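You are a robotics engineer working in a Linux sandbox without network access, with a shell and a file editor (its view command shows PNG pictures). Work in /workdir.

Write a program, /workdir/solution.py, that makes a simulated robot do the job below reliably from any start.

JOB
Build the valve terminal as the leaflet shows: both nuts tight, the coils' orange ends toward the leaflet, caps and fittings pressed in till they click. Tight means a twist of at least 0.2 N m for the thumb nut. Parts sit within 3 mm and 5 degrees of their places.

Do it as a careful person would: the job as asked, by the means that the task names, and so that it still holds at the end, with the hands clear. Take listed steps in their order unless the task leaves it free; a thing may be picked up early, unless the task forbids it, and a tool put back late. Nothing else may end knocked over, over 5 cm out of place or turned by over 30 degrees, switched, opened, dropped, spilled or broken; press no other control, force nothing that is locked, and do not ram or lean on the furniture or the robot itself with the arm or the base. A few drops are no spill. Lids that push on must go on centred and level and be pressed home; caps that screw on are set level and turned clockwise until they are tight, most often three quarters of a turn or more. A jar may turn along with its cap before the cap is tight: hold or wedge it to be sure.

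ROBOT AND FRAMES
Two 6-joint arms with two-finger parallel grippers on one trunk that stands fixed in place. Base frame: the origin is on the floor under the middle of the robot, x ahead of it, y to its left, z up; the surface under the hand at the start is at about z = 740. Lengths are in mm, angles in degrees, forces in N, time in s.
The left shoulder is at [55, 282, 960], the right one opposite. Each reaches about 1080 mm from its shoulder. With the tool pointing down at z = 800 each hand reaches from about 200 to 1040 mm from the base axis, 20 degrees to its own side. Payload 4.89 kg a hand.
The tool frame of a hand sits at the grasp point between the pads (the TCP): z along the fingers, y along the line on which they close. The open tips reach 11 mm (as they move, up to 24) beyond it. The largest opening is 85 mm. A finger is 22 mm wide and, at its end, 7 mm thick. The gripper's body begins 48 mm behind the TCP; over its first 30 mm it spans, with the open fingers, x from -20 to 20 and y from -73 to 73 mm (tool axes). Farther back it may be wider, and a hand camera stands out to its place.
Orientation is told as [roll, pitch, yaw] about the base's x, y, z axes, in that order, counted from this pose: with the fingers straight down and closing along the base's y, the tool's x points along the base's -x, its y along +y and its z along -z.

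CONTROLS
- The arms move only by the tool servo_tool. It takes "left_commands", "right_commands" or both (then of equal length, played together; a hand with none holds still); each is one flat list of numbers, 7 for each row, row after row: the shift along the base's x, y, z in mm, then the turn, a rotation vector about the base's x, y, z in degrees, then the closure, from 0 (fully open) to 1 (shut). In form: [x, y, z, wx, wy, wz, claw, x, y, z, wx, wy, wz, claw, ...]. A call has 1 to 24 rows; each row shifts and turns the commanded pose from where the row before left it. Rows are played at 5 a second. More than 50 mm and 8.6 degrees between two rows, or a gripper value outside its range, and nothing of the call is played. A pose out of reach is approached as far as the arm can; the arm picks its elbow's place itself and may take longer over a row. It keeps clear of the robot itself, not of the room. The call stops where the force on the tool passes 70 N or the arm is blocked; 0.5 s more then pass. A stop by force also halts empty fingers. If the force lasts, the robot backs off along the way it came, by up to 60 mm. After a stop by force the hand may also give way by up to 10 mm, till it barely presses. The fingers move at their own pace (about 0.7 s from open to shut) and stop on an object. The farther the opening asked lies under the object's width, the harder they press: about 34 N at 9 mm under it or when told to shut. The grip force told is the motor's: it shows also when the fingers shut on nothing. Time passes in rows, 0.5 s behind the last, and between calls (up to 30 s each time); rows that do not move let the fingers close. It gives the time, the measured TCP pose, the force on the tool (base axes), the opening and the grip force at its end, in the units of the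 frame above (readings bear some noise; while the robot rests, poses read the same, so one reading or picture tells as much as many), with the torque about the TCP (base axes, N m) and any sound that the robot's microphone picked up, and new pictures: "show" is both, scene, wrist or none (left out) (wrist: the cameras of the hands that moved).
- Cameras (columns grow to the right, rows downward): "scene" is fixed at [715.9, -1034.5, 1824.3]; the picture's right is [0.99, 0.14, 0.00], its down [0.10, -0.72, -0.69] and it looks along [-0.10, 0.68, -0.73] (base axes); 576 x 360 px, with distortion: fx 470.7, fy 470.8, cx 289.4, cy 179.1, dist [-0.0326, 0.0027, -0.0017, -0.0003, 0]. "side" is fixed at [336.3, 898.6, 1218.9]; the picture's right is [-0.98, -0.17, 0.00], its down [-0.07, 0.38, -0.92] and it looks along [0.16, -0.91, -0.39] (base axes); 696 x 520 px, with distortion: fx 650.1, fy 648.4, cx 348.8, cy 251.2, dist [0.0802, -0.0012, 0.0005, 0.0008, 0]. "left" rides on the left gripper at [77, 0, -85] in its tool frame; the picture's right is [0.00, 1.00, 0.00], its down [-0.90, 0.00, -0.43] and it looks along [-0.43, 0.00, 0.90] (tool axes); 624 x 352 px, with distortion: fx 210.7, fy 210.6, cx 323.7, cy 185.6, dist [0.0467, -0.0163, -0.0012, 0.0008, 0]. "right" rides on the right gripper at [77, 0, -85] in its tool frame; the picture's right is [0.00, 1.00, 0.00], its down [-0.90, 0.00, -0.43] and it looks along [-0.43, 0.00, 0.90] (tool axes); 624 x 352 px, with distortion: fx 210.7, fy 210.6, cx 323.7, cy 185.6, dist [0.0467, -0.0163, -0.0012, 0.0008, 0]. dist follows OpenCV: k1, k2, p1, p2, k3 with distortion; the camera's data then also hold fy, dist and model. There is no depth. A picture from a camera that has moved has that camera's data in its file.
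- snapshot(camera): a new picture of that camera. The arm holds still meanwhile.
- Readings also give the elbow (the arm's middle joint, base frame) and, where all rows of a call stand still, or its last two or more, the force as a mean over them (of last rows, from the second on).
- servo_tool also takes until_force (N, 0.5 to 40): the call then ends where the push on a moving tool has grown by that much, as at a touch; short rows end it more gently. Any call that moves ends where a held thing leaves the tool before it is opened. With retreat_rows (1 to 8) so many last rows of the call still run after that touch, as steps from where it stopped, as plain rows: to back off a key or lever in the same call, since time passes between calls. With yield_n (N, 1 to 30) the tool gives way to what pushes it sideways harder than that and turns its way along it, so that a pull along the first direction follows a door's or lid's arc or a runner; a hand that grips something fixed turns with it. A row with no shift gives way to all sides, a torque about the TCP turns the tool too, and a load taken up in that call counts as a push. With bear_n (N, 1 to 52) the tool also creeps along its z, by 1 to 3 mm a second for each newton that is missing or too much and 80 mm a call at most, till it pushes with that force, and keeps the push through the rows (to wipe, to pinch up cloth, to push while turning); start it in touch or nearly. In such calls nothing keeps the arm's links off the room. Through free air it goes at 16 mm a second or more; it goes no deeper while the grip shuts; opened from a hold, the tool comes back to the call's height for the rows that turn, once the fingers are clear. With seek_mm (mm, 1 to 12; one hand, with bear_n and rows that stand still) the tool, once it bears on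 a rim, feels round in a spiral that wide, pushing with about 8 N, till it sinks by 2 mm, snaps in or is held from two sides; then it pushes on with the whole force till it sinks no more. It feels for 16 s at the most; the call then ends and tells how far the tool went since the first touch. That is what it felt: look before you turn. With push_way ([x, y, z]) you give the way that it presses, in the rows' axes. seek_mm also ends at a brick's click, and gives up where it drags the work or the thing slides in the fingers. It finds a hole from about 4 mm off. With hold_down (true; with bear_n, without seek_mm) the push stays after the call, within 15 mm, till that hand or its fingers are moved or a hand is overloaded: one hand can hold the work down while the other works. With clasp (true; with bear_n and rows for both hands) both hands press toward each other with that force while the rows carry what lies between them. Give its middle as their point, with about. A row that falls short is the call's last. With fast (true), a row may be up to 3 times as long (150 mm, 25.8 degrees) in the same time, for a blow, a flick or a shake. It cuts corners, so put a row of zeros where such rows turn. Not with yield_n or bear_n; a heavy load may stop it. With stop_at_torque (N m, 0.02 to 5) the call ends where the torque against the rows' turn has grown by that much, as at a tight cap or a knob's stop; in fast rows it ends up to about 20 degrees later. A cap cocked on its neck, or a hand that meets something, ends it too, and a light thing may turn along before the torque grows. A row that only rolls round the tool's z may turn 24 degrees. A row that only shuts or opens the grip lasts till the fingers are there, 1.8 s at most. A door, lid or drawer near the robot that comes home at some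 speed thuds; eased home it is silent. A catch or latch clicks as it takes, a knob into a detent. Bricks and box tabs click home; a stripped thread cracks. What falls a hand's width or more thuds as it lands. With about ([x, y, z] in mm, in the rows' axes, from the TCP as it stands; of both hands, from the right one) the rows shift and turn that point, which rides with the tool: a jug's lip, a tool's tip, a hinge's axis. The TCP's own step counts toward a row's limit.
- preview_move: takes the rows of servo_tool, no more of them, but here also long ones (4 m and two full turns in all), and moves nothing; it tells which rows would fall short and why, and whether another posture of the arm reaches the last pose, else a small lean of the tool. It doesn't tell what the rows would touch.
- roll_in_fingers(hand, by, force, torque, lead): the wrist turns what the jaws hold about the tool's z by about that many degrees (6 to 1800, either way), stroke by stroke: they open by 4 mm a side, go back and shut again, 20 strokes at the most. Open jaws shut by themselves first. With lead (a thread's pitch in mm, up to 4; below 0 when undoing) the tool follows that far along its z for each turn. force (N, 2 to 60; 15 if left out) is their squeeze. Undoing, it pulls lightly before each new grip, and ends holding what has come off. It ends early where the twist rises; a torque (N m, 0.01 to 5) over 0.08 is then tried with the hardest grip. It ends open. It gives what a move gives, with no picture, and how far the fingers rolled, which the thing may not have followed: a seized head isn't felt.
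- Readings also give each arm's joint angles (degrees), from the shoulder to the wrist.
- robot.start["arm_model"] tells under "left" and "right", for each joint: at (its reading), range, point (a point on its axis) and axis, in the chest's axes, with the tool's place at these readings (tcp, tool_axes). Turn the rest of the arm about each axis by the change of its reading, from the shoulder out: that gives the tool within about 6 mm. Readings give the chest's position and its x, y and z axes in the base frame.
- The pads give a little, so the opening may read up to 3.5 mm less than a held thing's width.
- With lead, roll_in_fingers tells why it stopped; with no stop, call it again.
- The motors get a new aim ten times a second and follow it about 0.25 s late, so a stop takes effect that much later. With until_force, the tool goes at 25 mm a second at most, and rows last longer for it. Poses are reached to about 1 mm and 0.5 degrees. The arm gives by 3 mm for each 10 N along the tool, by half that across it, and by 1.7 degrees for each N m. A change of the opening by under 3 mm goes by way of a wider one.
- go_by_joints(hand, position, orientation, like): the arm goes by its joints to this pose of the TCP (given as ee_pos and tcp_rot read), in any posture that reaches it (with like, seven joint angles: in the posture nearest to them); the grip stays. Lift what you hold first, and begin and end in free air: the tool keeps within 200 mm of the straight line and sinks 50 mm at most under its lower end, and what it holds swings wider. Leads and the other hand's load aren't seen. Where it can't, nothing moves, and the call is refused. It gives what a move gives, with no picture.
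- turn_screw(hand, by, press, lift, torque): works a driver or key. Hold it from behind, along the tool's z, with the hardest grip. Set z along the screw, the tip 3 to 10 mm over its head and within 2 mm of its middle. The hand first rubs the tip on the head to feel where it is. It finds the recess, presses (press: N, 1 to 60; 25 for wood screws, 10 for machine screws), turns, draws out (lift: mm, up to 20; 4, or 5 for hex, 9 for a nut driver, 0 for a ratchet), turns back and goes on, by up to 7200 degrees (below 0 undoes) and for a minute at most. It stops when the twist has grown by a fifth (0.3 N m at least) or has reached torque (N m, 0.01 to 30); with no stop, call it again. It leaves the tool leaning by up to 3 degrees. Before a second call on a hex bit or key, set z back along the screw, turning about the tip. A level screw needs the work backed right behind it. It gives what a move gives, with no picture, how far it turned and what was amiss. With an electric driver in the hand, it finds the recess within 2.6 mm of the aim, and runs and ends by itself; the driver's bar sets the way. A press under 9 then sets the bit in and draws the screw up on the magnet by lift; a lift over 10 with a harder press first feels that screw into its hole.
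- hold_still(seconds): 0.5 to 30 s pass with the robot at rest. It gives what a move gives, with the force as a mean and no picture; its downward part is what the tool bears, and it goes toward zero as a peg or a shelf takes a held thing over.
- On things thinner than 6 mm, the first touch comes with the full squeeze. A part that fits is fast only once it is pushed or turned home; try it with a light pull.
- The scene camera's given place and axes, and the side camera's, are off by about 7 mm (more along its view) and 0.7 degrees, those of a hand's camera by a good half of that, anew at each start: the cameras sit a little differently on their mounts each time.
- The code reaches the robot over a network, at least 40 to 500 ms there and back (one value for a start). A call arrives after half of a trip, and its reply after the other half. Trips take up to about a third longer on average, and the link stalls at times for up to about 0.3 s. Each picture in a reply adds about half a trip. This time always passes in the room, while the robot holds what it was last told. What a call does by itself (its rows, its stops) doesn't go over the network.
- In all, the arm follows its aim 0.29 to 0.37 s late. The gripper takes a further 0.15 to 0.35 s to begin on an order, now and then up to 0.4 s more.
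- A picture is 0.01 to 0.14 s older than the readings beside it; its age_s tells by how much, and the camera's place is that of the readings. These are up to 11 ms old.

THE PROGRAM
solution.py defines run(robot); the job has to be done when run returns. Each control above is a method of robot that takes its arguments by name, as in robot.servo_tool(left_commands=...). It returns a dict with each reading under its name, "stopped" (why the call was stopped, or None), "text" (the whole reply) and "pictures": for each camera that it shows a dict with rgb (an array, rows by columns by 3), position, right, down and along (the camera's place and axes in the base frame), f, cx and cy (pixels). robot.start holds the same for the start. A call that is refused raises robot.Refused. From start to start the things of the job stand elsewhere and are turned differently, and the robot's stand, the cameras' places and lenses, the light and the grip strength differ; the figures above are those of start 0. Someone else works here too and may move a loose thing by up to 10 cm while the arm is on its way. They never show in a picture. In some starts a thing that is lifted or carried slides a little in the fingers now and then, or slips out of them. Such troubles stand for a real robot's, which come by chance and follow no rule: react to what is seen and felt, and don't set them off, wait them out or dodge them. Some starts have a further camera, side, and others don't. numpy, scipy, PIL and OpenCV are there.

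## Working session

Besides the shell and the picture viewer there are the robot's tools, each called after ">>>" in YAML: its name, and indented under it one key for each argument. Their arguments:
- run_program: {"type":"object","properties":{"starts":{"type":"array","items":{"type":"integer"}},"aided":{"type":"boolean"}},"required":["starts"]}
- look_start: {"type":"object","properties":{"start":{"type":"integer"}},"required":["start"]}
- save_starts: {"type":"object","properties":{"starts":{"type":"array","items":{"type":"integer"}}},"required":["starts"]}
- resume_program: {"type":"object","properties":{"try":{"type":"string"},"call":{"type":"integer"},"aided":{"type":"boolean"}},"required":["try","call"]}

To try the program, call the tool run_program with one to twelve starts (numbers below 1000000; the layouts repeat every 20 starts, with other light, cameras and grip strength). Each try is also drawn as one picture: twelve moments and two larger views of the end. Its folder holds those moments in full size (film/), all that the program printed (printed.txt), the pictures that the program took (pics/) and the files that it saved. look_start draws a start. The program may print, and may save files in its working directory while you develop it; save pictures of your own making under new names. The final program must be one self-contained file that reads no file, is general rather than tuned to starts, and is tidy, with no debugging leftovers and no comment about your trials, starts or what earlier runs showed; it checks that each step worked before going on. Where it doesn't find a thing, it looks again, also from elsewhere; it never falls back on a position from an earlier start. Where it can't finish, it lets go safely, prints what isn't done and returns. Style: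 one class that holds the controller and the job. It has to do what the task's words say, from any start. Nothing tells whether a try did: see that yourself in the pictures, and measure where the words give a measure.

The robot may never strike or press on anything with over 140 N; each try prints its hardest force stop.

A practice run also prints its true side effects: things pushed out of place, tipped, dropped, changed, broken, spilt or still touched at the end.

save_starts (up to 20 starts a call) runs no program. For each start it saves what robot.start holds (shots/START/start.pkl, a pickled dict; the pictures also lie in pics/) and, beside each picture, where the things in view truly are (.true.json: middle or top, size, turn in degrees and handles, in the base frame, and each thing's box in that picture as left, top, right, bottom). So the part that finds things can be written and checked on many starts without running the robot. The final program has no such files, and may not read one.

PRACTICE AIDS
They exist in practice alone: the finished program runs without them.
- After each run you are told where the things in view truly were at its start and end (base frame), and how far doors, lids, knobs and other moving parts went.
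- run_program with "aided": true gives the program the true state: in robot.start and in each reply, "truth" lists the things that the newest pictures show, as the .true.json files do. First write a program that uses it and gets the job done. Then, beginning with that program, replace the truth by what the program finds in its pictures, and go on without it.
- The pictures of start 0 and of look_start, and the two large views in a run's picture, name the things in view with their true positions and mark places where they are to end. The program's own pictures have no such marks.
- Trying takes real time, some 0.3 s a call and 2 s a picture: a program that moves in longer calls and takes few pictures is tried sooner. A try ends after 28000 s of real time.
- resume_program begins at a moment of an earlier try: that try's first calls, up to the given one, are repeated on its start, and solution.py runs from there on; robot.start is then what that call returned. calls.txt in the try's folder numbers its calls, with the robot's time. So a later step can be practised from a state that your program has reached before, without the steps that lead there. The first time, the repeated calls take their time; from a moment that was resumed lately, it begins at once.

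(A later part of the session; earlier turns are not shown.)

View /workdir/tmp/end0.png

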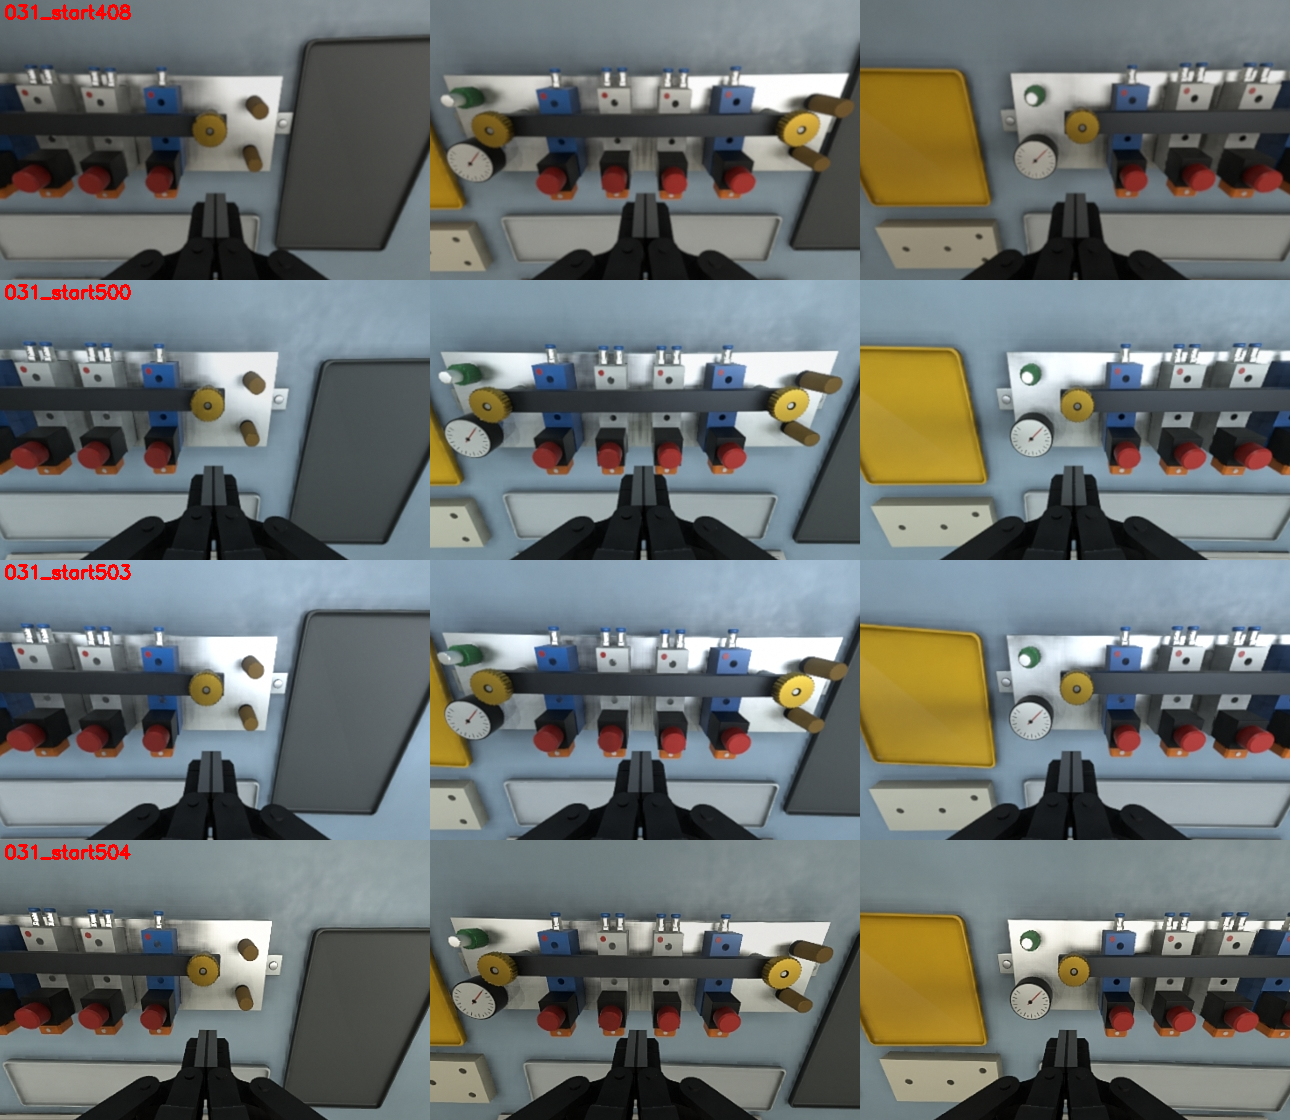

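View /workdir/tmp/end4.png

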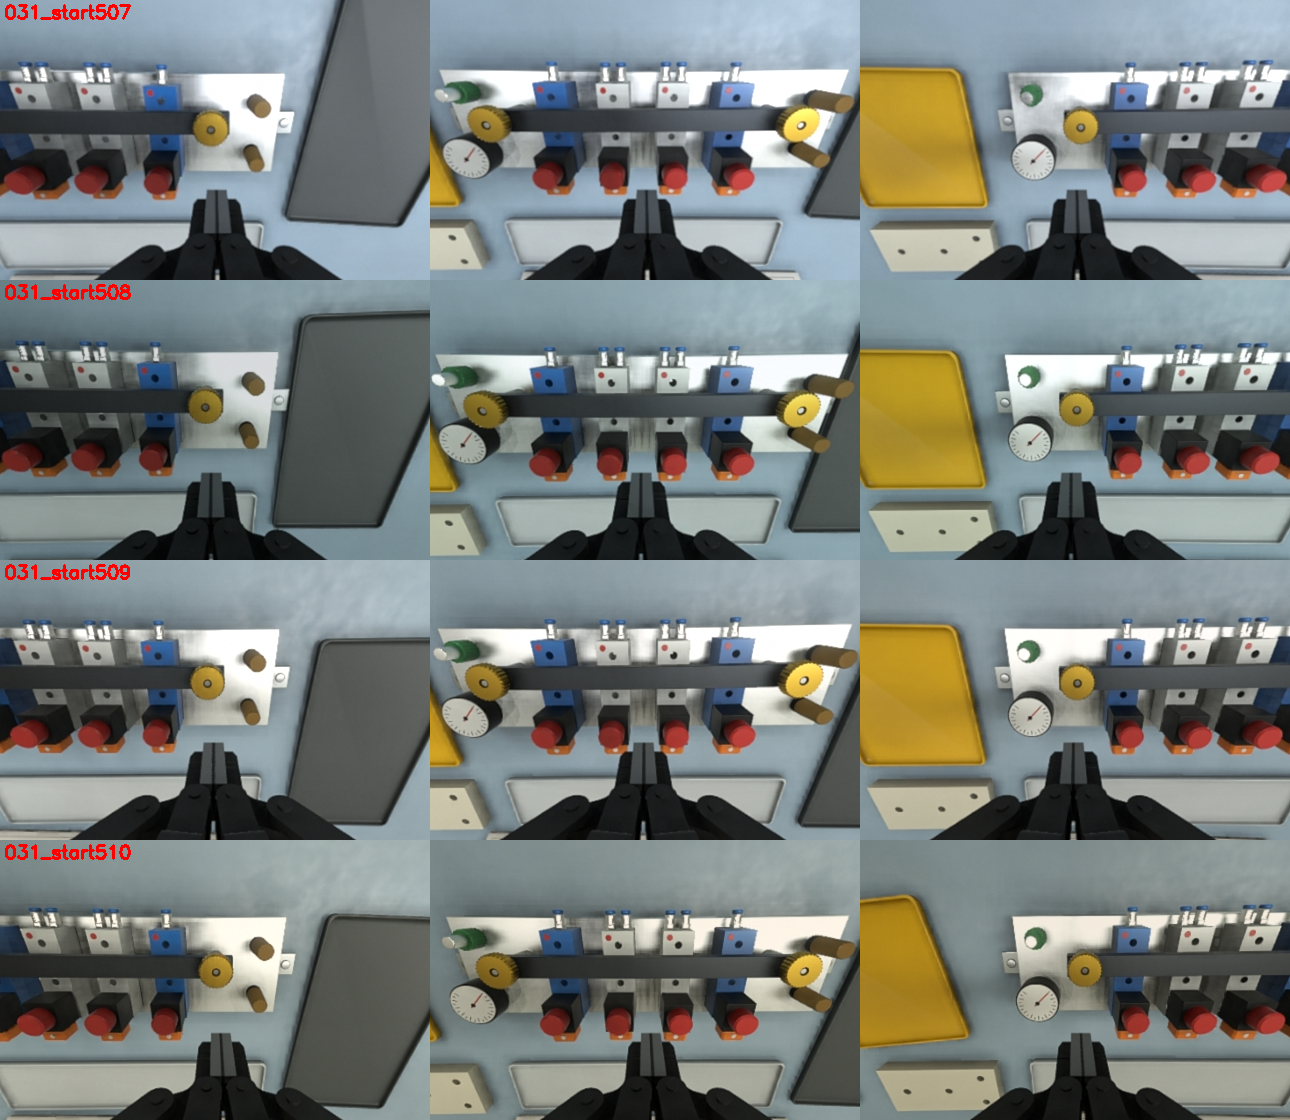

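View /workdir/tmp/end8.png

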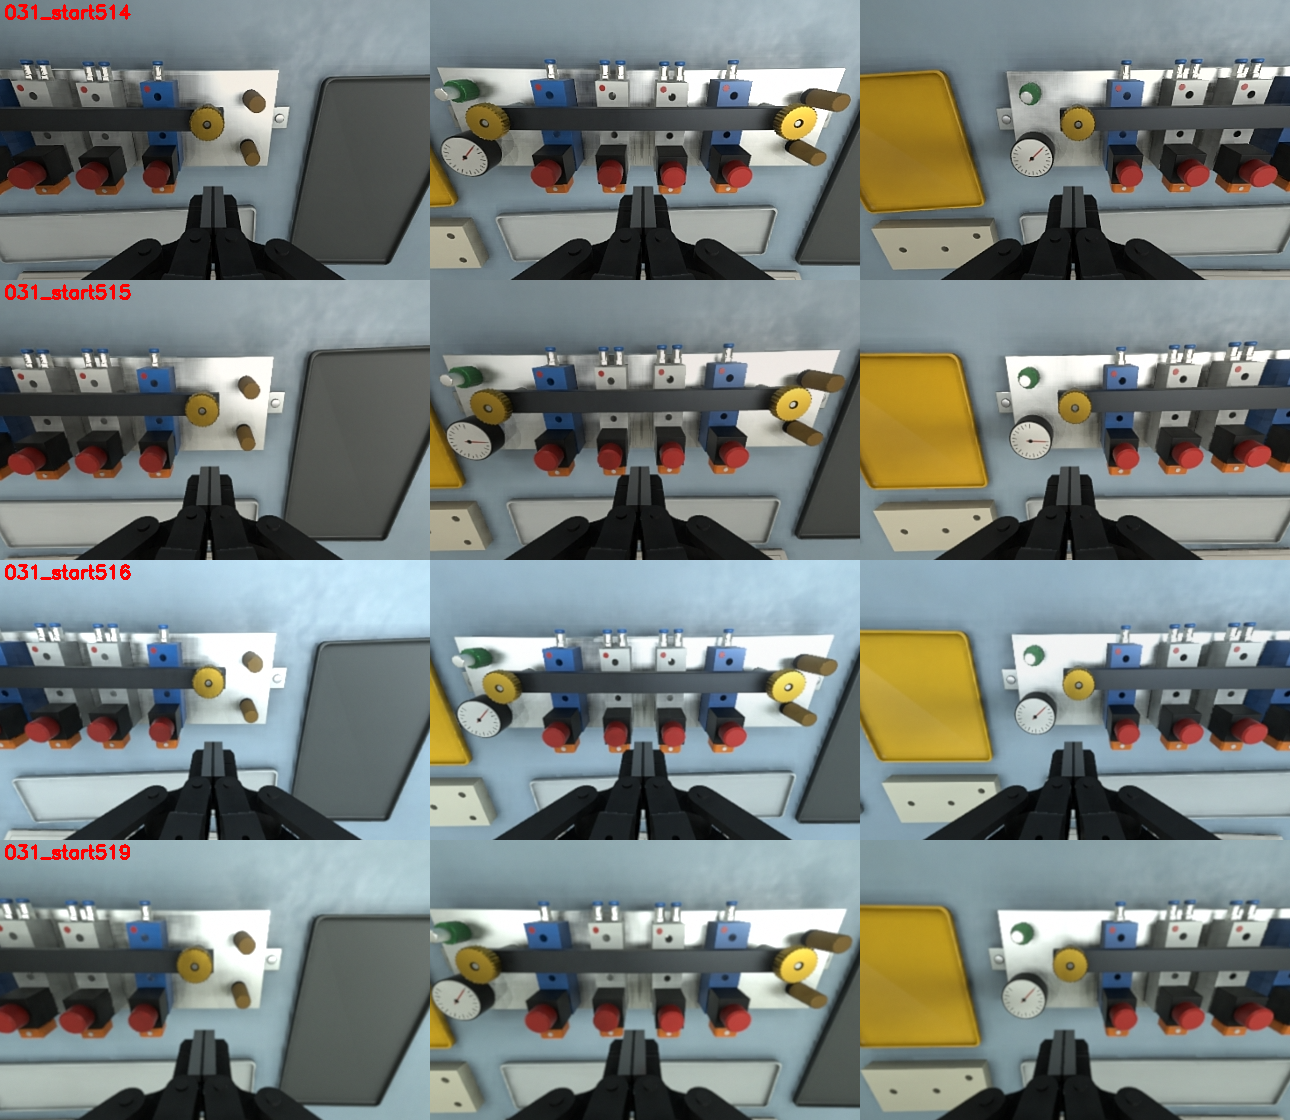

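View /workdir/runs/031_start507/film.png

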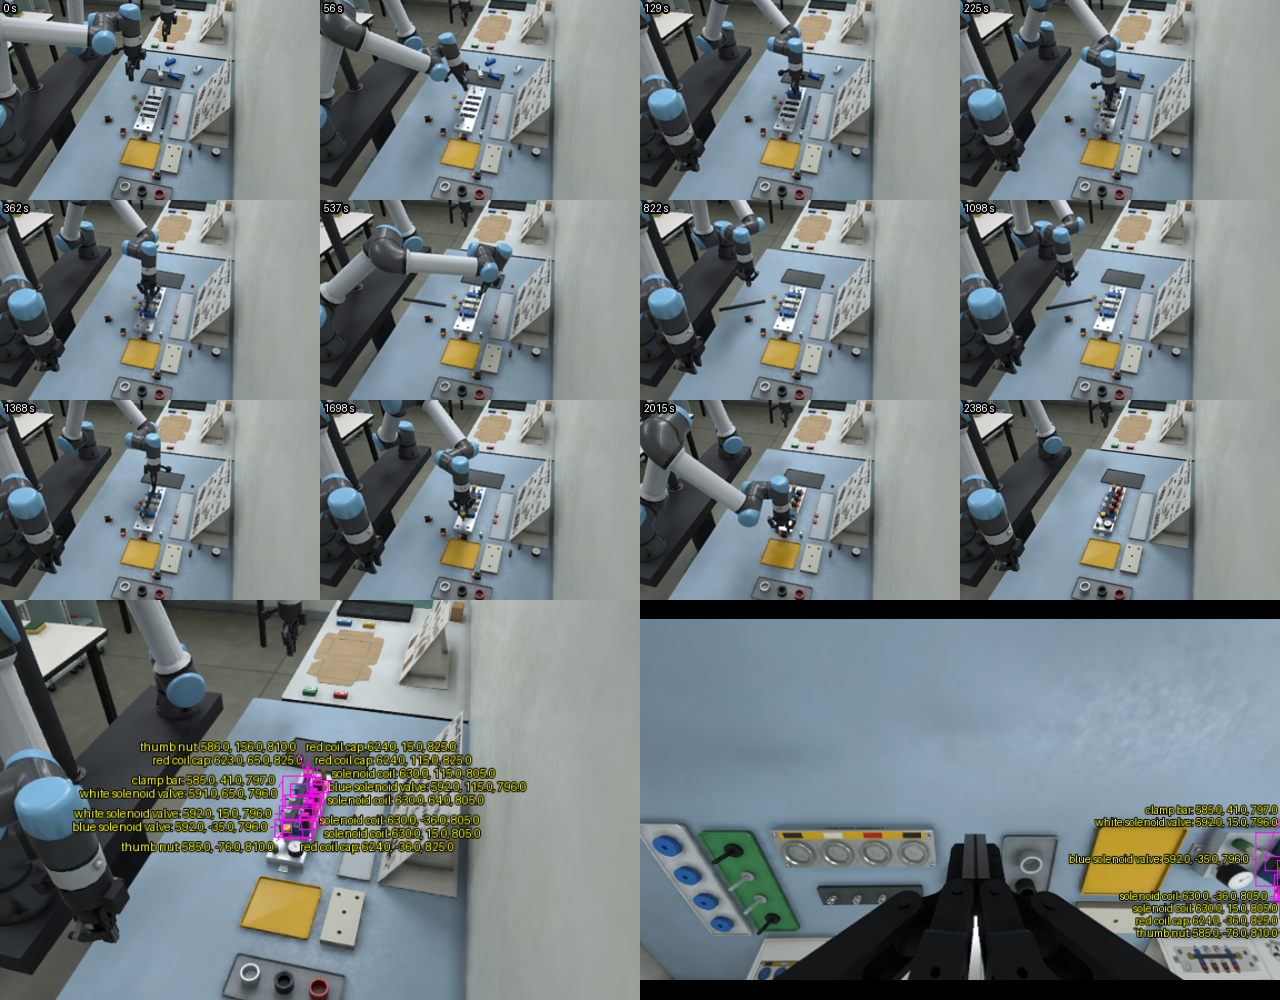

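```bash
cd /workdir; grep -n -i "needle\|dial" solution.py; echo; grep -n -A32 "def .*needle\|def .*dial" solution.py | head -120; tail -45 runs/031_start515/calls.txt | cut -c1-170; ls runs/031_start515/pics | grep png | tail -30 | tr '\n' ' '
```

```text
197:                  spot('hole', 4.8, 26.1), spot('hole', 4.8, -0.1), spot('dial', 1.9, 24.2, (19.7, 0))),
200:    'gauge': shape(rod('black', 19.6, 26, 46), rod('dial', 18.6, 46, 46.2), rod('brass', 6.5, 15, 26), rod('metal', 3, 0, 15, sides=12)),
229:NEEDLE, VALVE_SLOPE = 135, 29.5
238:    'dial': (0, 999, 0, .09, .52, 1.2), 'black': (0, 999, 0, 1, .01, .25), 'hole': (0, 999, 0, 1, .01, .2),
516:def read_dial(views, pose):
517:    """By how much a gauge's needle is turned from where the leaflet shows it, or None if the dial is not in view."""
527:    return redness.argmax() - NEEDLE if redness.any() else None
873:                    needle = read_dial(near, pose) if kind == 'gauge' else None
874:                    found.append((pose @ frame(rotation=turn(0, 0, needle or 0)), value * self.odds(kind, pose, ground)))
1378:        needle = read_dial([view], view.tool @ load.grip) if load.part.kind == 'gauge' and tilt(goal) < 1 else None
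1379:        if needle is not None:
1380:            choices.append((goals[0] @ frame(rotation=turn(0, 0, -needle)), -5))

516:def read_dial(views, pose):
517-    """By how much a gauge's needle is turned from where the leaflet shows it, or None if the dial is not in view."""
518-    angles, radii = np.radians(np.arange(360))[:, None], np.arange(6, 13)
519-    points = apply(pose, np.stack(np.broadcast_arrays(np.cos(angles) * radii, np.sin(angles) * radii, 46.3), -1))
520-    redness = np.zeros(360)
521-    for view in views:
522-        pixels = project(view, points)
523-        if unit(view.pose[:3, 3] - points[0, 0]) @ pose[:3, 2] > 0.5:
524-            colours = sample(view.image, pixels)
525-            redness += ((colours[..., 0] - colours[..., 1]) * shown(view, pixels)).mean(1) / norm(view.pose[:3, 3] - points[0, 0])
526-    redness = sum(np.roll(redness, shift) for shift in range(-4, 5))
527-    return redness.argmax() - NEEDLE if redness.any() else None
528-
529-
530-def restings(kind):
531-    """Turns that put a thing on each side that it can rest on."""
532-    upturned = turn(0, -VALVE_SLOPE * ('valve' in kind), 0) @ turn(180, 0, 0)
533-    sides = [np.eye(3), turn(90, 0, 0), upturned, turn(-90, 0, 0), turn(0, 90, 0), turn(0, -90, 0)]
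534-    return sides[:1 if kind in FURNITURE else 2 if kind == 'bar' else 3 if kind in ROUND else 6]
535-
536-
537-def lookalikes(kind, pose):
538-    """Other poses in which a part's body fills the same room; in the first it is turned over."""
539-    waist = frame(WAISTS[kind] * UP)
540-    turns = product((0, 180) if 'valve' in kind else (0,), (180, 0) if kind in ROUND else (180, 90, 270, 0))
541-    return [pose @ waist @ frame(rotation=turn(0, 0, yaw) @ turn(roll, 0, 0)) @ inv(waist) for yaw, roll in turns if yaw or roll]
542-
543-
544-def tilt(pose):
545-    return np.degrees(np.arccos(np.clip(pose[2, 2], -1, 1)))
546-
547-
548-def lowest(kind, poses):
468 1380.8 s servo_tool
469 1382.5 s servo_tool
470 1384.6 s servo_tool
471 1390.4 s servo_tool
472 1391.9 s servo_tool
473 1393.2 s servo_tool
474 1395.8 s servo_tool
475 1397.2 s servo_tool
476 1398.7 s servo_tool
477 1400.6 s servo_tool
478 1407.8 s servo_tool
479 1411.6 s servo_tool
480 1412.9 s servo_tool
481 1414.1 s servo_tool
482 1415.4 s servo_tool
483 1417.3 s servo_tool
484 1418.5 s servo_tool
485 1420.2 s servo_tool
486 1422.4 s servo_tool
487 1427.6 s servo_tool
488 1429.1 s servo_tool
489 1430.4 s servo_tool
490 1431.7 s servo_tool
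491 1432.9 s servo_tool
492 1434.0 s servo_tool
493 1435.3 s servo_tool
494 1436.5 s servo_tool
495 1437.8 s servo_tool
496 1439.1 s servo_tool
497 1441.2 s servo_tool
498 1451.0 s servo_tool
499 1453.5 s servo_tool
500 1454.9 s servo_tool
501 1456.4 s servo_tool
502 1458.2 s servo_tool
503 1461.5 s servo_tool
504 1465.7 s servo_tool
505 1470.0 s servo_tool
506 1474.3 s servo_tool
507 1478.5 s servo_tool
508 1482.7 s servo_tool
509 1487.0 s servo_tool
510 1489.1 s servo_tool
511 1490.5 s servo_tool
512 1494.2 s servo_tool
417_right.png 424_right.png 432_right.png 434_right.png 442_right.png 450_right.png 451_right.png 458_right.png 465_right.png 466_right.png 476_right.png 484_right.png 486_right.png 496_right.png 504_right.png 506_left.png 507_left.png 509_left.png 511_right.png 518_right.png 524_right.png 525_right.png 534_right.png 550_right.png 551_right.png 552_right.png 553_right.png 554_right.png 555_right.png 556_right.png 
```

```bash
cd /workdir; sed -n 1335,1470p solution.py; python3 - <<'E'
import cv2,glob,os,numpy as np
d='runs/031_start515/pics/'
fs=sorted([x for x in glob.glob(d+'*.png')],key=lambda x:int(os.path.basename(x).split('_')[0]))
sel=[f for f in fs if 440<=int(os.path.basename(f).split('_')[0])<=550]
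ims=[]
for f in sel:
    im=cv2.resize(cv2.imread(f),None,fx=.62,fy=.62); cv2.putText(im,os.path.basename(f),(4,18),0,.6,(0,0,255),2); ims.append(im)
while len(ims)%4: ims.append(ims[0]*0)
cv2.imwrite('tmp/a.png',np.vstack([np.hstack(ims[i:i+4]) for i in range(0,len(ims),4)]))
E
```

```text
                self.servo(hand, [[0, 0, np.clip((STEADY_PULL - pull) / 4, 0, 2), 0, 0, 0]] + [[0] * 6] * 3)
                if -self.reply[hand + '_force'][2] > STEADY_PULL / 2:
                    self.reply = self.robot.hold_still(seconds=15)
                pull = -self.reply[hand + '_force'][2]
                if pull < 3 and self.tool(hand)[2, 3] > start + TRAY_RIM:
                    return True
            return False
        finally:
            if pose is not None:
                self.lift(helper, 60)
                self.park(helper)

    def check_grip(self, view, disturbed):
        """Sees where the held part sits in the fingers; it may have sunk or swung between the pads, above all if it was disturbed."""
        load, kind = self.load, self.load.part.kind
        model, pose = MODELS[kind], view.tool @ load.grip
        if by_tube(kind, load.width):
            turned = spun(pose @ frame(model.middles[1]), 3) @ frame(-model.middles[1])
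            pose = turned[resemblance([view], model, turned).argmax()]
        axes = frame(middle(kind, pose), view.tool[:3, :3])
        sinking = np.outer(np.arange(2, 14, 1.5), np.r_[-view.tool[2, :3] * [1, 0, 1], 0, 0, 0])
        swinging = self.random.normal(size=(400, 6)) * [4, 0, 4, 0, 9, 0] * self.random.random((400, 1))
        options = []
        for steps, slack, weight in (([], [0.7, 0.2, 0.15, 0.05, 0.3, 0.1], 1), (sinking, [0.15, 0.2, 2, 0.05, 0.5, 0.1], 0.87),
                                     (swinging, [3, 0.2, 3, 0.05, 6, 0.1], 0.88 if disturbed else 0.74)):
            trials = np.array([axes @ twist(step) @ inv(axes) @ pose for step in [np.zeros(6), *steps]])
            for index in {0, *np.argsort(-resemblance([view], model, trials))[:4]}:
                fitted, share = fit([view], model, trials[index], slack, axes=axes)
                options.append((weight * (merit([view], kind, fitted, share) + 0.1), share, fitted))
        value, share, fitted = max(options, key=lambda option: option[0])
        load.grip = inv(view.tool) @ fitted
        if value < 0.3 and share < 0.25:
            self.load = None
            raise self.Trouble(f'the {kind} has shifted in the fingers')

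    def hover(self, goal, goals, height, disturbed=False):
        """Brings the held part over its goal, by what a look at it shows. Gives the goal, which may be another of the same worth."""
        load = self.load
        first = raised(goal, height + 5) @ inv(load.grip)
        self.travel(load.hand, first, step=30, still=2, show=True)
        view = self.look(load.hand)
        self.check_grip(view, disturbed)
        choices = [(goal, 0), *[(other, 100) for other in goals]]
        needle = read_dial([view], view.tool @ load.grip) if load.part.kind == 'gauge' and tilt(goal) < 1 else None
        if needle is not None:
            choices.append((goals[0] @ frame(rotation=turn(0, 0, -needle)), -5))
        poses, extras = map(np.array, zip(*choices))
        costs = extras + self.costs(load.hand, self.obstacles(self.things()), poses @ inv(load.grip), load.width, height)
        if not np.isfinite(costs.min()):
            raise self.Trouble(f'there is no room to set the {load.part.kind} down as it is now held')
        goal = poses[costs.argmin()]
        second = raised(goal, height + 5) @ inv(load.grip)
        if norm(rotvec(first[:3, :3].T @ second[:3, :3])) > 6:
            self.travel(load.hand, second, step=30)
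        self.trim(load.hand, raised(second, -5))
        return goal

    def let_go(self):
        """Opens the fingers and rises. The part is then believed to be where it was held. Gives a view of it."""
        load, self.load = self.load, None
        load.part.pose = self.tool(load.hand) @ load.grip
        self.open_to(load.hand, load.width + 2 * LEAST_GAP + 2)
        self.lift(load.hand, 20, step=7, still=0)
        self.lift(load.hand, 40, step=20, still=2, show=True)
        return self.look(load.hand)

    def offset(self, goal):
        """How far the held part still is beside its goal, and how far above it."""
        shift = (self.tool(self.load.hand) @ self.load.grip - goal)[:3, 3]
        return norm(shift[:2]), shift[2]

    def press(self, hand, force, **options):
        """Pushes straight down with a force, then eases off."""
        self.servo(hand, [[0] * 6] * 4, bear_n=force, push_way=[0, 0, -1], **options)

    def home(self, goal):
        """Whether the held part has come down to its goal, or has clicked in there."""
        beside, above = self.offset(goal)
        return beside < 4.5 and above < 1.8 or beside < 12 and KINDS[self.load.part.kind].clicks and 'snap' in self.heard

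    def thread(self, goal, attempt):
        """Lowers the held part onto its goal; where it is caught on the way, feels for the hole. Gives whether it got there."""
        load, self.heard = self.load, ''
        hand, kind, spec = load.hand, load.part.kind, KINDS[load.part.kind]
        sideways = unit(np.cross(self.tool(hand)[:3, 1], UP))
        for shift in (0, 1.5, -1.5, 3, -3, 0) if kind in FITTINGS else [(0, 0, 1.5, -1.5)[attempt]]:
            pose = frame(shift * sideways) @ goal @ inv(load.grip)
            if norm((self.tool(hand) - pose)[:2, 3]) > 0.6:
                self.lift(hand, spec.lead - self.offset(goal)[1], step=6, still=0)
                self.trim(hand, raised(pose, spec.lead))
            self.lower(hand, raised(pose, -3), force=4, step=2.5)
            if self.offset(goal)[1] < STEM - 4:
                break
        for _ in range(4):
            beside, above = self.offset(goal)
            if self.home(goal) or beside > 4.5:
                break
            self.press(hand, 16 if spec.clicks else 10, seek_mm=2.5 + attempt / 2)
            if self.offset(goal)[1] > above - 2:
                break
        return self.home(goal) or not spec.clicks and max(self.offset(goal)) < 4.5

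    def insert(self, plan):
        """Puts the held part on its seat, aiming anew as often as it misses, and presses it in if it is to click."""
        hand, part, spec, goal = self.load.hand, self.load.part, KINDS[self.load.part.kind], plan.goal
        resting = NUT_TRAVEL if part.kind == 'nut' else 0
        for attempt in range(4):
            goal = self.hover(goal, plan.goals, spec.lead, attempt > 0)
            self.focus = goal[:3, 3]
            if self.thread(raised(goal, resting), attempt):
                break
            self.lift(hand, spec.lead + 5 - self.offset(goal)[1], step=6)
        else:
            raise self.Trouble(f'the {part.kind} does not go onto its seat')
        if spec.clicks and 'snap' not in self.heard:
            self.press(hand, 25)
        view = self.let_go()
        part.pose = raised(goal, resting)
        if not self.inspect([view], part).home or spec.clicks and 'snap' not in self.heard:
            self.push_home(part)

    def inspect(self, views, part):
        """Looks for a part at its seat: whether it is plainly home or plainly astray, and how far it is turned."""
        others = self.screens(part.pose[:3, 3], part)
        pose, share = fit(views, MODELS[part.kind], part.pose, [0.3, 0.3, 4, 0.1, 0.1, 6], others)
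        value, rise = merit(views, part.kind, pose, share, others), pose[2, 3] - part.pose[2, 3]
        self.check_way_up(views, part, value, others)
        return NS(home=(value > 0.3 or share > 0.4) and abs(rise) < 2, astray=value < 0.25 and share < 0.33,
                  turned=wrap(heading(pose) - heading(part.pose)))

    def come_over(self, part, poses, opening):
        """Brings the better hand, open so far, over the best of these tool poses at a part. Gives the hand and the pose, or None."""
        obstacles = self.obstacles(self.things(part))
        costs = np.array([self.costs(hand, obstacles, poses, opening - 2 * LEAST_GAP, 30) - 0.5 * (hand == self.busy) for hand in HANDS])
        if np.isfinite(costs.min()):
            index, which = np.unravel_index(costs.argmin(), costs.shape)
```

View /workdir/tmp/a.png

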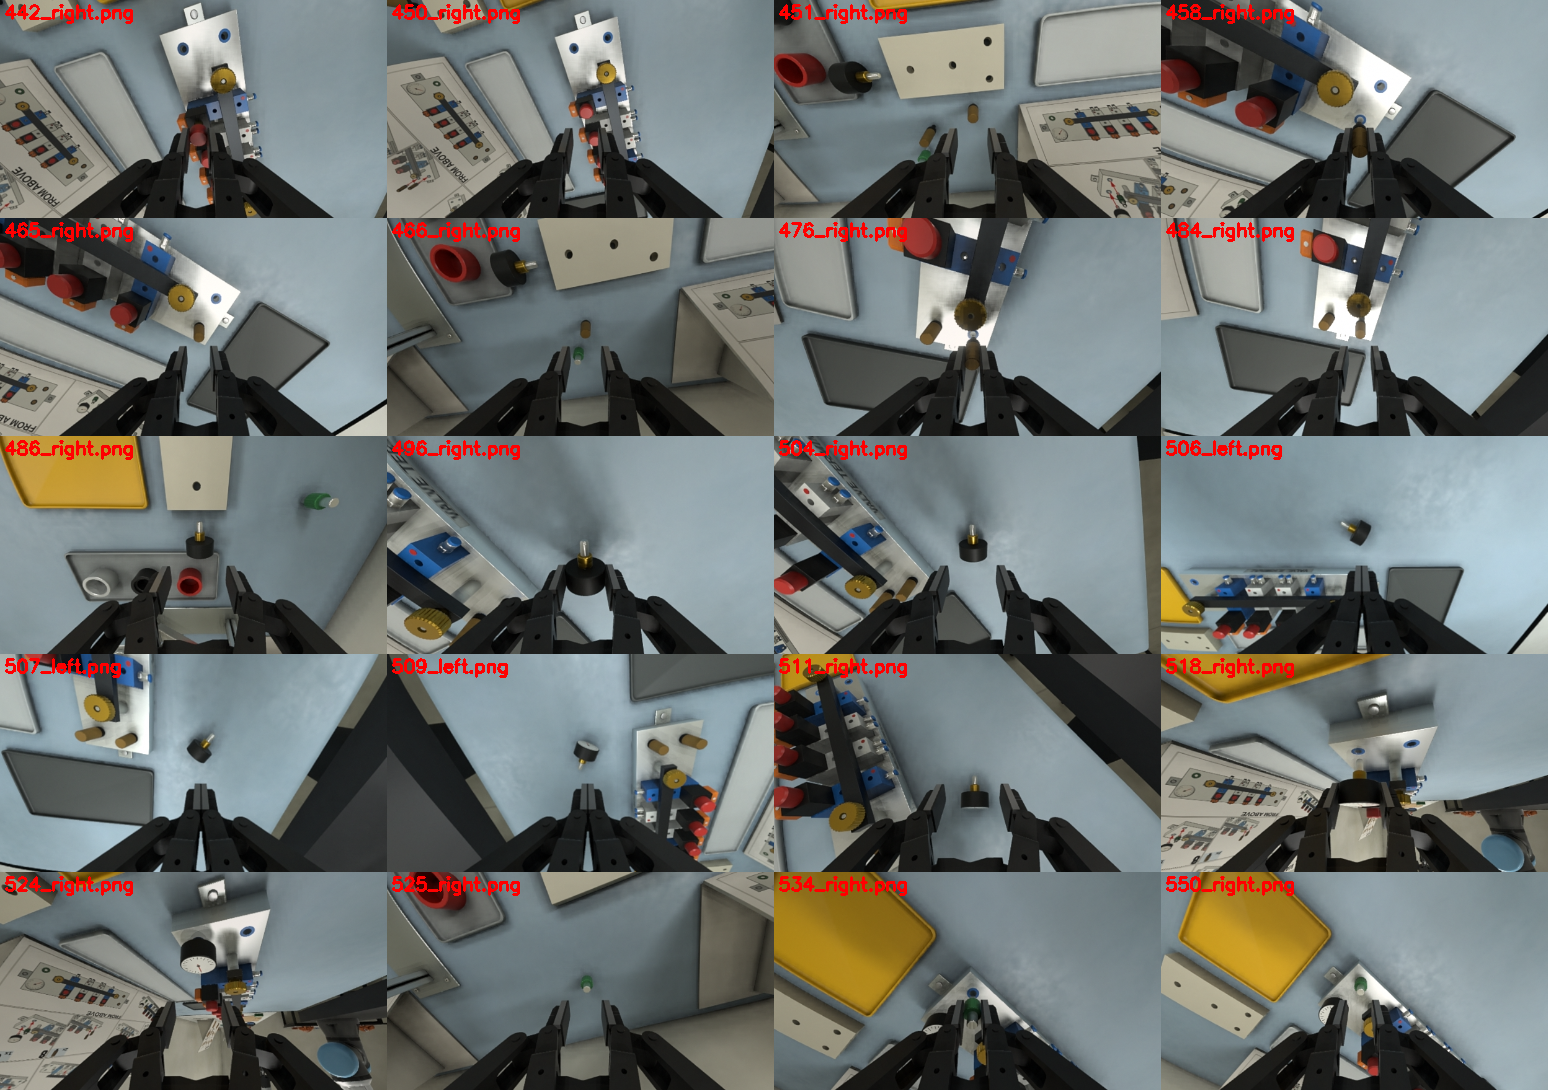

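```bash
cd /workdir; grep -l "read_dial" dev/*.py; for f in $(grep -l "read_dial" dev/*.py | tail -2); do echo "## $f"; cat $f; done
```

```text
dev/t25.py
dev/t33.py
## dev/t25.py
# offline test of hover() with the recorded in-hand views, and of the planning helpers
exec(open('/workdir/dev/eng.py').read())
for run in sys.argv[1:]:
    for e in events(run):
        if e.tag == 'check_grip' and e.load.part.kind in ('gauge', 'nut'):
            j, V = revive(e); v = V[0]; hand = j.load.hand
            slot = [p for p in j.parts if p.kind == j.load.part.kind and not p.seated][0]
            goals = likewise(slot.kind, j.deck @ slot.seat); held = v.tool @ j.load.grip
            goal = goals[np.argmax((goals[:, :3, :3] * held[:3, :3]).sum((1, 2)))]
            moves = []
            j.travel = lambda h, p, **k: moves.append(p); j.trim = lambda *a: None; j.look = lambda h: v
            if tilt(held) > 10: print(run, "lying"); continue
            g = j.hover(goal, goals, 19)
            n = read_dial([v], v.tool @ j.load.grip) if slot.kind == 'gauge' else None
            print(run, slot.kind, hand, 'needle', n, 'goal', round(heading(inv(j.deck) @ goal)), '->', round(heading(inv(j.deck) @ g)), 'moves', len(moves), [j.attitude(hand, m)[3:].round() for m in moves])
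## dev/t33.py
# measured offsets of the fittings from their seats, from the last inspection pictures
exec(open('/workdir/dev/pv.py').read())
for s in sys.argv[2:]:
    run=f'{sys.argv[1]}_start{s}'; j,V,q=pjob(run); seat(j,19)
    W=[pview(j,run,n) for n,h in picnums(run)[-9:]]; out=[]
    for p in j.parts[15:]:
        o=j.screens(p.pose[:3,3],p); B=j.best_views(W,apply(p.pose,(0,0,40)),4)
        pose,share=fit(B,MODELS[p.kind],p.pose,[3,3,4,4,4,0.1],o); d=(pose-p.pose)[:3,3]
        nd=read_dial(B,pose) if p.kind=='gauge' else None
        out.append('%s xy%.1f z%+.1f t%.1f s%.2f%s'%(p.kind[:3],norm(d[:2]),d[2],tilt(pose),share,'' if nd is None else ' needle%+d'%wrap(nd)))
    print(s,'q%.2f'%q,' | '.join(out),flush=True)
```

```bash
cd /workdir; nproc; for g in "408 500 503" "507 510 514" "515 516 519" "504 509 508"; do (timeout 200 python3 dev/t33.py 031 $g > "tmp/m_${g// /_}.txt" 2>&1 &) ; done; sleep 5; for i in $(seq 40); do pgrep -f t33.py >/dev/null || break; sleep 4; done; cat tmp/m_408* tmp/m_507* tmp/m_515* tmp/m_504*
```

```text
2
Traceback (most recent call last):
  File "/workdir/dev/t33.py", line 4, in <module>
    run=f'{sys.argv[1]}_start{s}'; j,V,q=pjob(run); seat(j,19)
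                                         ~~~~^^^^^
  File "<string>", line 15, in pjob
FileNotFoundError: [Errno 2] No such file or directory: '/workdir/shots/408/start.pkl'
Traceback (most recent call last):
  File "/workdir/dev/t33.py", line 4, in <module>
    run=f'{sys.argv[1]}_start{s}'; j,V,q=pjob(run); seat(j,19)
                                         ~~~~^^^^^
  File "<string>", line 15, in pjob
FileNotFoundError: [Errno 2] No such file or directory: '/workdir/shots/507/start.pkl'
Traceback (most recent call last):
  File "/workdir/dev/t33.py", line 4, in <module>
    run=f'{sys.argv[1]}_start{s}'; j,V,q=pjob(run); seat(j,19)
                                         ~~~~^^^^^
  File "<string>", line 15, in pjob
FileNotFoundError: [Errno 2] No such file or directory: '/workdir/shots/515/start.pkl'
Traceback (most recent call last):
  File "/workdir/dev/t33.py", line 4, in <module>
    run=f'{sys.argv[1]}_start{s}'; j,V,q=pjob(run); seat(j,19)
                                         ~~~~^^^^^
  File "<string>", line 15, in pjob
FileNotFoundError: [Errno 2] No such file or directory: '/workdir/shots/504/start.pkl'
```

```bash
cd /workdir; sed -n 1470,1752p solution.py
```

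```text
            index, which = np.unravel_index(costs.argmin(), costs.shape)
            self.set_opening(HANDS[index], opening)
            self.travel(HANDS[index], raised(poses[which], 22))
            self.trim(HANDS[index], raised(poses[which], 22), 0.7)
            return HANDS[index], poses[which]

    def push_home(self, part):
        """Pushes on top of a part with the finger tips, where they can get at it; then feels and sees whether it is on its seat."""
        spec = KINDS[part.kind]
        tips = frame((0, 0, spec.top + tip_reach(spec.straddle)), DOWN)
        chosen = self.come_over(part, spun(part.pose, 15) @ tips, spec.straddle)
        if chosen:
            hand, pose = chosen
            self.heard = ''
            if self.lower(hand, raised(pose, -4), force=4, step=2.5):
                self.press(hand, 30 if spec.clicks else 8)
            rise = self.tool(hand)[2, 3] - pose[2, 3]
            self.lift(hand, 30)
            if abs(rise) > 2.2:
                self.dispute(part, 'is not at the height of its seat')
        if self.inspect(self.circle(part.pose[:3, 3]), part).astray:
            self.dispute(part, 'is not to be seen on its seat')

    def feel_twist(self, hand, pose):
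        """Turns a nut on in small steps with the hardest grip, and anew while it resists. Gives the greatest twist that it bore."""
        self.trim(hand, pose, 0.7)
        greatest = 0
        for _ in range(3):
            self.open_to(hand, 0)
            for _ in range(11):
                self.servo(hand, [[0, 0, 0, 0, 0, -3.5]])
                greatest = max(greatest, self.reply[hand + '_torque'][2])
                if greatest >= NUT_TORQUE:
                    break
            self.open_to(hand, 38)
            self.trim(hand, pose, 0.7)
            if not TIGHT / 2 < greatest < NUT_TORQUE:
                break
        return greatest

    def tighten(self, part):
        """Runs a nut down its stud till the twist rises, and checks that it has come all the way."""
        part.pose = self.deck @ part.seat
        chosen = self.come_over(part, spun(part.pose, 15) @ frame((0, 0, 31.5), DOWN), 36)
        if not chosen:
            self.dispute(part, 'cannot be got at')
        hand, pose = chosen
        if self.lower(hand, pose):
            self.dispute(part, 'cannot be got at')
        self.trim(hand, pose, 0.7)
        for _ in range(4):
            self.reply = self.robot.roll_in_fingers(hand=hand, by=1080, lead=1, torque=NUT_TORQUE)
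            self.set_opening(hand, self.width(hand))
            reached = NUT_TORQUE if 'rose to the torque' in self.reply['text'] else self.feel_twist(hand, pose)
            if reached >= 1.2 * TIGHT:
                break
        self.lift(hand, 60, still=2, show=True)
        if reached < TIGHT:
            raise self.Trouble('the nut does not get tight')
        if not self.inspect([self.look(hand)], part).home:
            self.push_home(part)

    def square(self, part):
        """Turns a coil straight on its tube by shutting the fingers on its flat sides."""
        chosen = self.come_over(part, spun(part.pose, 180) @ frame((0, 0, 36), DOWN), 40)
        if chosen:
            hand, pose = chosen
            if not self.lower(hand, pose):
                self.trim(hand, pose)
                self.open_to(hand, 20)
                self.open_to(hand, 34)
            self.lift(hand, 40)

    def lay_aside(self, part, seats):
        """Lays a part on free table, nearer to upright if it is not, or lets it tip that way. Gives whether that could be planned."""
        rests = sorted([*restings(part.kind), turn(45 if part.kind == 'bar' else 105, 0, 0)], key=lambda rest: -rest[2, 2])
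        if part.kind in FITTINGS:
            rests = rests[1:2] + rests[:1]
        for rest in rests:
            goals = self.spare_goals(part, rest)
            plan = self.plan(part, goals)
            if plan:
                handy = [goal for goal in goals if self.plan(part, seats, goal)]
                plan = self.aim(part, handy and self.plan(part, np.array(handy)) or plan)
            if plan:
                self.take(part, plan)
                self.set_down(plan)
                return True
        return False

    def set_down(self, plan):
        """Sets the held part down on the table and sees how it has come to rest."""
        load = self.load
        goal = raised(self.hover(raised(plan.goal, 4), raised(plan.goals, 4), 8), -4)
        self.lower(load.hand, raised(goal, -4) @ inv(load.grip), force=2, step=1.5)
        self.let_go()
        self.find_again(load.part, [goal])

    def put_away(self, hand):
        """Carries what the fingers hold high to the spare spot and lowers it till it touches, however it hangs in them."""
        self.load, spot = None, self.spare_spot(self.last_held)
        poses = spun(frame(spot + (tip_reach(0) + 5) * UP, DOWN), 30)
        pose = poses[self.costs(hand, self.obstacles(self.things()), poses, self.width(hand), DANGLE).argmin()]
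        self.lift(hand, max(pose[2, 3] + DANGLE - self.tool(hand)[2, 3], 0))
        self.travel(hand, raised(pose, DANGLE), step=30)
        self.lower(hand, pose, force=3)
        self.open_to(hand, self.width(hand) + 25)
        self.lift(hand, 80)
        self.focus = spot

    def free_hand(self):
        """Raises the hand that was at work and puts down what it still holds, upright if it can."""
        hand, load = self.busy, self.load
        if hand:
            self.lift(hand, 40, still=3)
        if load:
            goals = np.concatenate([self.spare_goals(load.part, rest) for rest in restings(load.part.kind)])
            poses = raised(goals, 4) @ inv(load.grip)
            costs = self.costs(hand, self.obstacles(self.things()), poses, load.width, 30) + 5 * (1 - goals[:, 2, 2])
            if np.isfinite(costs.min()):
                return self.set_down(NS(goal=goals[costs.argmin()], goals=goals))
        if self.last_held and self.claw[hand] == 1 and self.width(hand) > 2:
            self.put_away(hand)

    def find_again(self, part, expected):
        """Looks from three sides for a part that has been moved to one of these poses and may have tipped over there."""
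        kind, self.focus = part.kind, middle(part.kind, part.pose)
        views, part.pose = self.circle(middle(kind, expected[-1])), None
        start = [np.array(expected), *self.guesses(kind, 0, middle(kind, expected[-1]), None)]
        found = self.search(views, kind, [start], self.relief(self.things()))
        if not found or found[0][1] < FAIR_MERIT:
            raise self.Trouble(f'the {kind} is not where it was put')
        part.pose = found[0][0]

    def drag(self, part, goals):
        """Slides a part, with shut finger tips on its top, to where it can be gripped. Gives whether there is such a place."""
        obstacles, centre = self.obstacles(self.things(part)), middle(part.kind, part.pose)
        fixed = self.relief(self.things(part, lambda other: other.seated))
        standing = self.relief(self.things(part, lambda other: other.kind in FITTINGS))
        points, top = apply(part.pose, skin(part.kind)), apply(part.pose, np.vstack(MODELS[part.kind].solids[0][1:]))[:, 2].max()
        points = points[points[:, 2] < points[:, 2].min() + 12]
        pushes = np.array([frame([*centre[:2], top + tip_reach(0)], turn(0, 0, yaw) @ DOWN) for yaw in range(-180, 180, 15)])
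        options, best = [], None
        for distance, bearing in product((8, 14, 20, 26, 32, 40, 55), range(0, 360, 30)):
            shift = turn(0, 0, bearing)[:, 0] * distance
            swept = points + np.linspace(0.3, 1, 12)[:, None, None] * shift
            blocked = [(ground[self.cells(swept)] > swept[..., 2] + 2).any() for ground in (fixed, standing, obstacles.top)]
            if not blocked[0]:
                options.append((distance / 15 + 8 * blocked[1] + 3 * blocked[2], shift))
        for cost, shift in sorted(options, key=lambda option: option[0]):
            if best and cost + 4 > best[0]:
                break
            plan = self.plan(part, goals, frame(shift) @ part.pose, obstacles)
            for hand in HANDS if plan else ():
                costs = sum(self.costs(hand, obstacles, frame(share * shift) @ pushes, -2 * LEAST_GAP, 30) for share in (0, 0.5, 1)) / 6
                if cost + plan.cost + costs.min() < (best[0] if best else np.inf):
                    best = cost + plan.cost + costs.min(), hand, pushes[costs.argmin()], shift
        if not best:
            return False
        _, hand, push, shift = best
        self.set_opening(hand, 0)
        self.travel(hand, raised(push, 50), still=2, show=True)
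        self.confirm(self.look(hand), part)
        self.lower(hand, raised(push, 15))
        self.trim(hand, raised(push, 15), 0.8)
        if not self.lower(hand, raised(push, -5), force=4, step=2.5):
            self.dispute(part, 'is not under the fingers')
        count = int(norm(shift) / 3) + 1
        self.servo(hand, [[0] * 6] * 3 + [[*(shift + unit(shift)) / count, 0, 0, 0]] * count, bear_n=8)
        self.lift(hand, 30)
        self.find_again(part, [frame(share * shift) @ part.pose for share in np.linspace(0, 1.1, 12)])
        return True

    # The job

    def over_seat(self, part, goals):
        """Whether a loose part has come to stand on or in this seat, and has not been found amiss there."""
        offsets = inv(goals) @ part.pose
        near = (norm(offsets[:, :2, 3], axis=1) < 3) & (abs(offsets[:, 2, 3] - 3) < 6)
        straight = np.trace(offsets[:, :3, :3], axis1=1, axis2=2) > 2.95
        return (near & straight).any() and self.disputes(part.kind, goals[0]) < 2

    def on_manifold(self):
        """The loose parts that lie on the manifold."""
        return [part for part in self.placed()
                if not part.seated and (abs(apply(inv(self.deck), middle(part.kind, part.pose))[:2]) < [55, 185]).all()]

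    def fill(self, slot):
        """Brings a part of the right kind to a seat, by way of a better place if it cannot be brought directly."""
        kind, goals = slot.kind, likewise(slot.kind, self.deck @ slot.seat)
        for attempt in range(6):
            loose = [part for part in self.placed() if part.kind == kind and not part.seated]
            loose = [part for part in self.on_manifold() if part.kind == kind] or loose
            if not loose:
                raise self.Trouble(f'no {kind} is to be seen')
            there = [part for part in loose if self.over_seat(part, goals)]
            strays = [] if there else [part for part in self.on_manifold() if part.kind != kind]
            if any(self.lay_aside(part, likewise(part.kind, self.deck @ part.seat)) for part in strays):
                continue
            plans = [] if there else [(plan, part) for part in loose for plan in [self.plan(part, goals)] if plan]
            plan, part = min(plans, key=lambda item: item[0].cost) if plans else (None, (there or loose)[0])
            slot.pose, part.pose = part.pose, slot.pose
            if there:
                slot.pose = goals[0]
                return None if kind == 'nut' else self.push_home(slot)
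            if kind == 'bar' and (not plan or plan.cost > 8 and not attempt) and self.drag(slot, goals):
                continue
            plan = plan and not by_tube(kind, plan.grasp.width) and self.aim(slot, plan)
            if plan:
                self.take(slot, plan)
                return self.insert(plan)
            if not (self.lay_aside(slot, goals) or self.drag(slot, goals)):
                break
        self.dispute(slot, 'cannot be gripped where it is')

    def overview(self, stations):
        """Inspects each seated part, in views from two sides at these stations along the manifold."""
        views = [self.look_at(self.busy, apply(self.deck, (0, y, 30)), yaw, (0, 0), 190)
                 for y in stations for yaw in (0, 100 * SIDE[self.busy])]
        return [(part, self.inspect(self.best_views(views, apply(part.pose, (0, 0, KINDS[part.kind].top))), part))
                for part in self.parts if part.seated]

    def review(self):
        """Sees that the valves and the bar have not been knocked off their seats, as long as no nut clamps them."""
        kinds = {part.kind for part in self.parts if part.seated}
        for part, seen in self.overview((50, -50)) if kinds and 'nut' not in kinds else ():
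            if seen.astray:
                for other in self.parts:
                    other.seated = other.seated and other.kind != 'bar'
                self.dispute(part, 'is no longer on its seat')

    def audit(self):
        """Looks over all that is seated; turns coils straight and pushes home what is in doubt."""
        for part, seen in self.overview((120, 0, -120)):
            if part.kind == 'coil' and (abs(seen.turned) > 2.5 or seen.astray):
                self.square(part)
            if not seen.home:
                self.push_home(part)

    def take_stock(self):
        """Frees the hand and finds everything anew."""
        self.free_hand()
        if not self.calibrated:
            self.find_manifold()
        self.review()
        self.survey()

    def build(self):
        """Works through the leaflet's steps. After a trouble it takes stock and goes on from the first step that is not done."""
        troubles = defaultdict(list)
        while True:
            try:
                self.take_stock()
                for slot in self.parts:
                    if not slot.seated:
                        if slot.kind == 'bar':
                            self.review()
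                        self.fill(slot)
                        if slot.kind == 'nut':
                            self.tighten(slot)
                        slot.seated = True
                return self.audit()
            except (self.Trouble, self.robot.Refused) as trouble:
                print(f'Trouble: {trouble}.')
                times = troubles[sum(part.seated for part in self.parts)]
                times.append(self.reply['clock'])
                if len(times) > MOST_TROUBLES or times[-1] - times[0] > PATIENCE:
                    return print('Giving up.')

    def run(self):
        self.build()
        for _ in range(2):
            with suppress(self.Trouble):
                self.free_hand()
        for hand in HANDS:
            self.park(hand)
        missing = [part.kind for part in self.parts if not part.seated]
        print('Not done: ' + ', '.join(missing) + '.' if missing else 'The valve terminal is built.')


def run(robot):
    ValveTerminal(robot).run()
```

>>> save_starts:
  starts: [408,500,503,507,510,514,515,516,519,504,509,508]

```text
shots/408: start.pkl, pics/000_scene.true.json, pics/000_right.true.json, pics/000_left.true.json, pics/000_side.true.json
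shots/500: start.pkl, pics/000_scene.true.json, pics/000_right.true.json, pics/000_left.true.json, pics/000_side.true.json
shots/503: start.pkl, pics/000_scene.true.json, pics/000_right.true.json, pics/000_left.true.json, pics/000_side.true.json
shots/507: start.pkl, pics/000_scene.true.json, pics/000_right.true.json, pics/000_left.true.json, pics/000_side.true.json
shots/510: start.pkl, pics/000_scene.true.json, pics/000_right.true.json, pics/000_left.true.json, pics/000_side.true.json
shots/514: start.pkl, pics/000_scene.true.json, pics/000_right.true.json, pics/000_left.true.json, pics/000_side.true.json
shots/515: start.pkl, pics/000_scene.true.json, pics/000_right.true.json, pics/000_left.true.json, pics/000_side.true.json
shots/516: start.pkl, pics/000_scene.true.json, pics/000_right.true.json, pics/000_left.true.json, pics/000_side.true.json
shots/519: start.pkl, pics/000_scene.true.json, pics/000_right.true.json, pics/000_left.true.json, pics/000_side.true.json
shots/504: start.pkl, pics/000_scene.true.json, pics/000_right.true.json, pics/000_left.true.json, pics/000_side.true.json
shots/509: start.pkl, pics/000_scene.true.json, pics/000_right.true.json, pics/000_left.true.json, pics/000_side.true.json
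shots/508: start.pkl, pics/000_scene.true.json, pics/000_right.true.json, pics/000_left.true.json, pics/000_side.true.json
```

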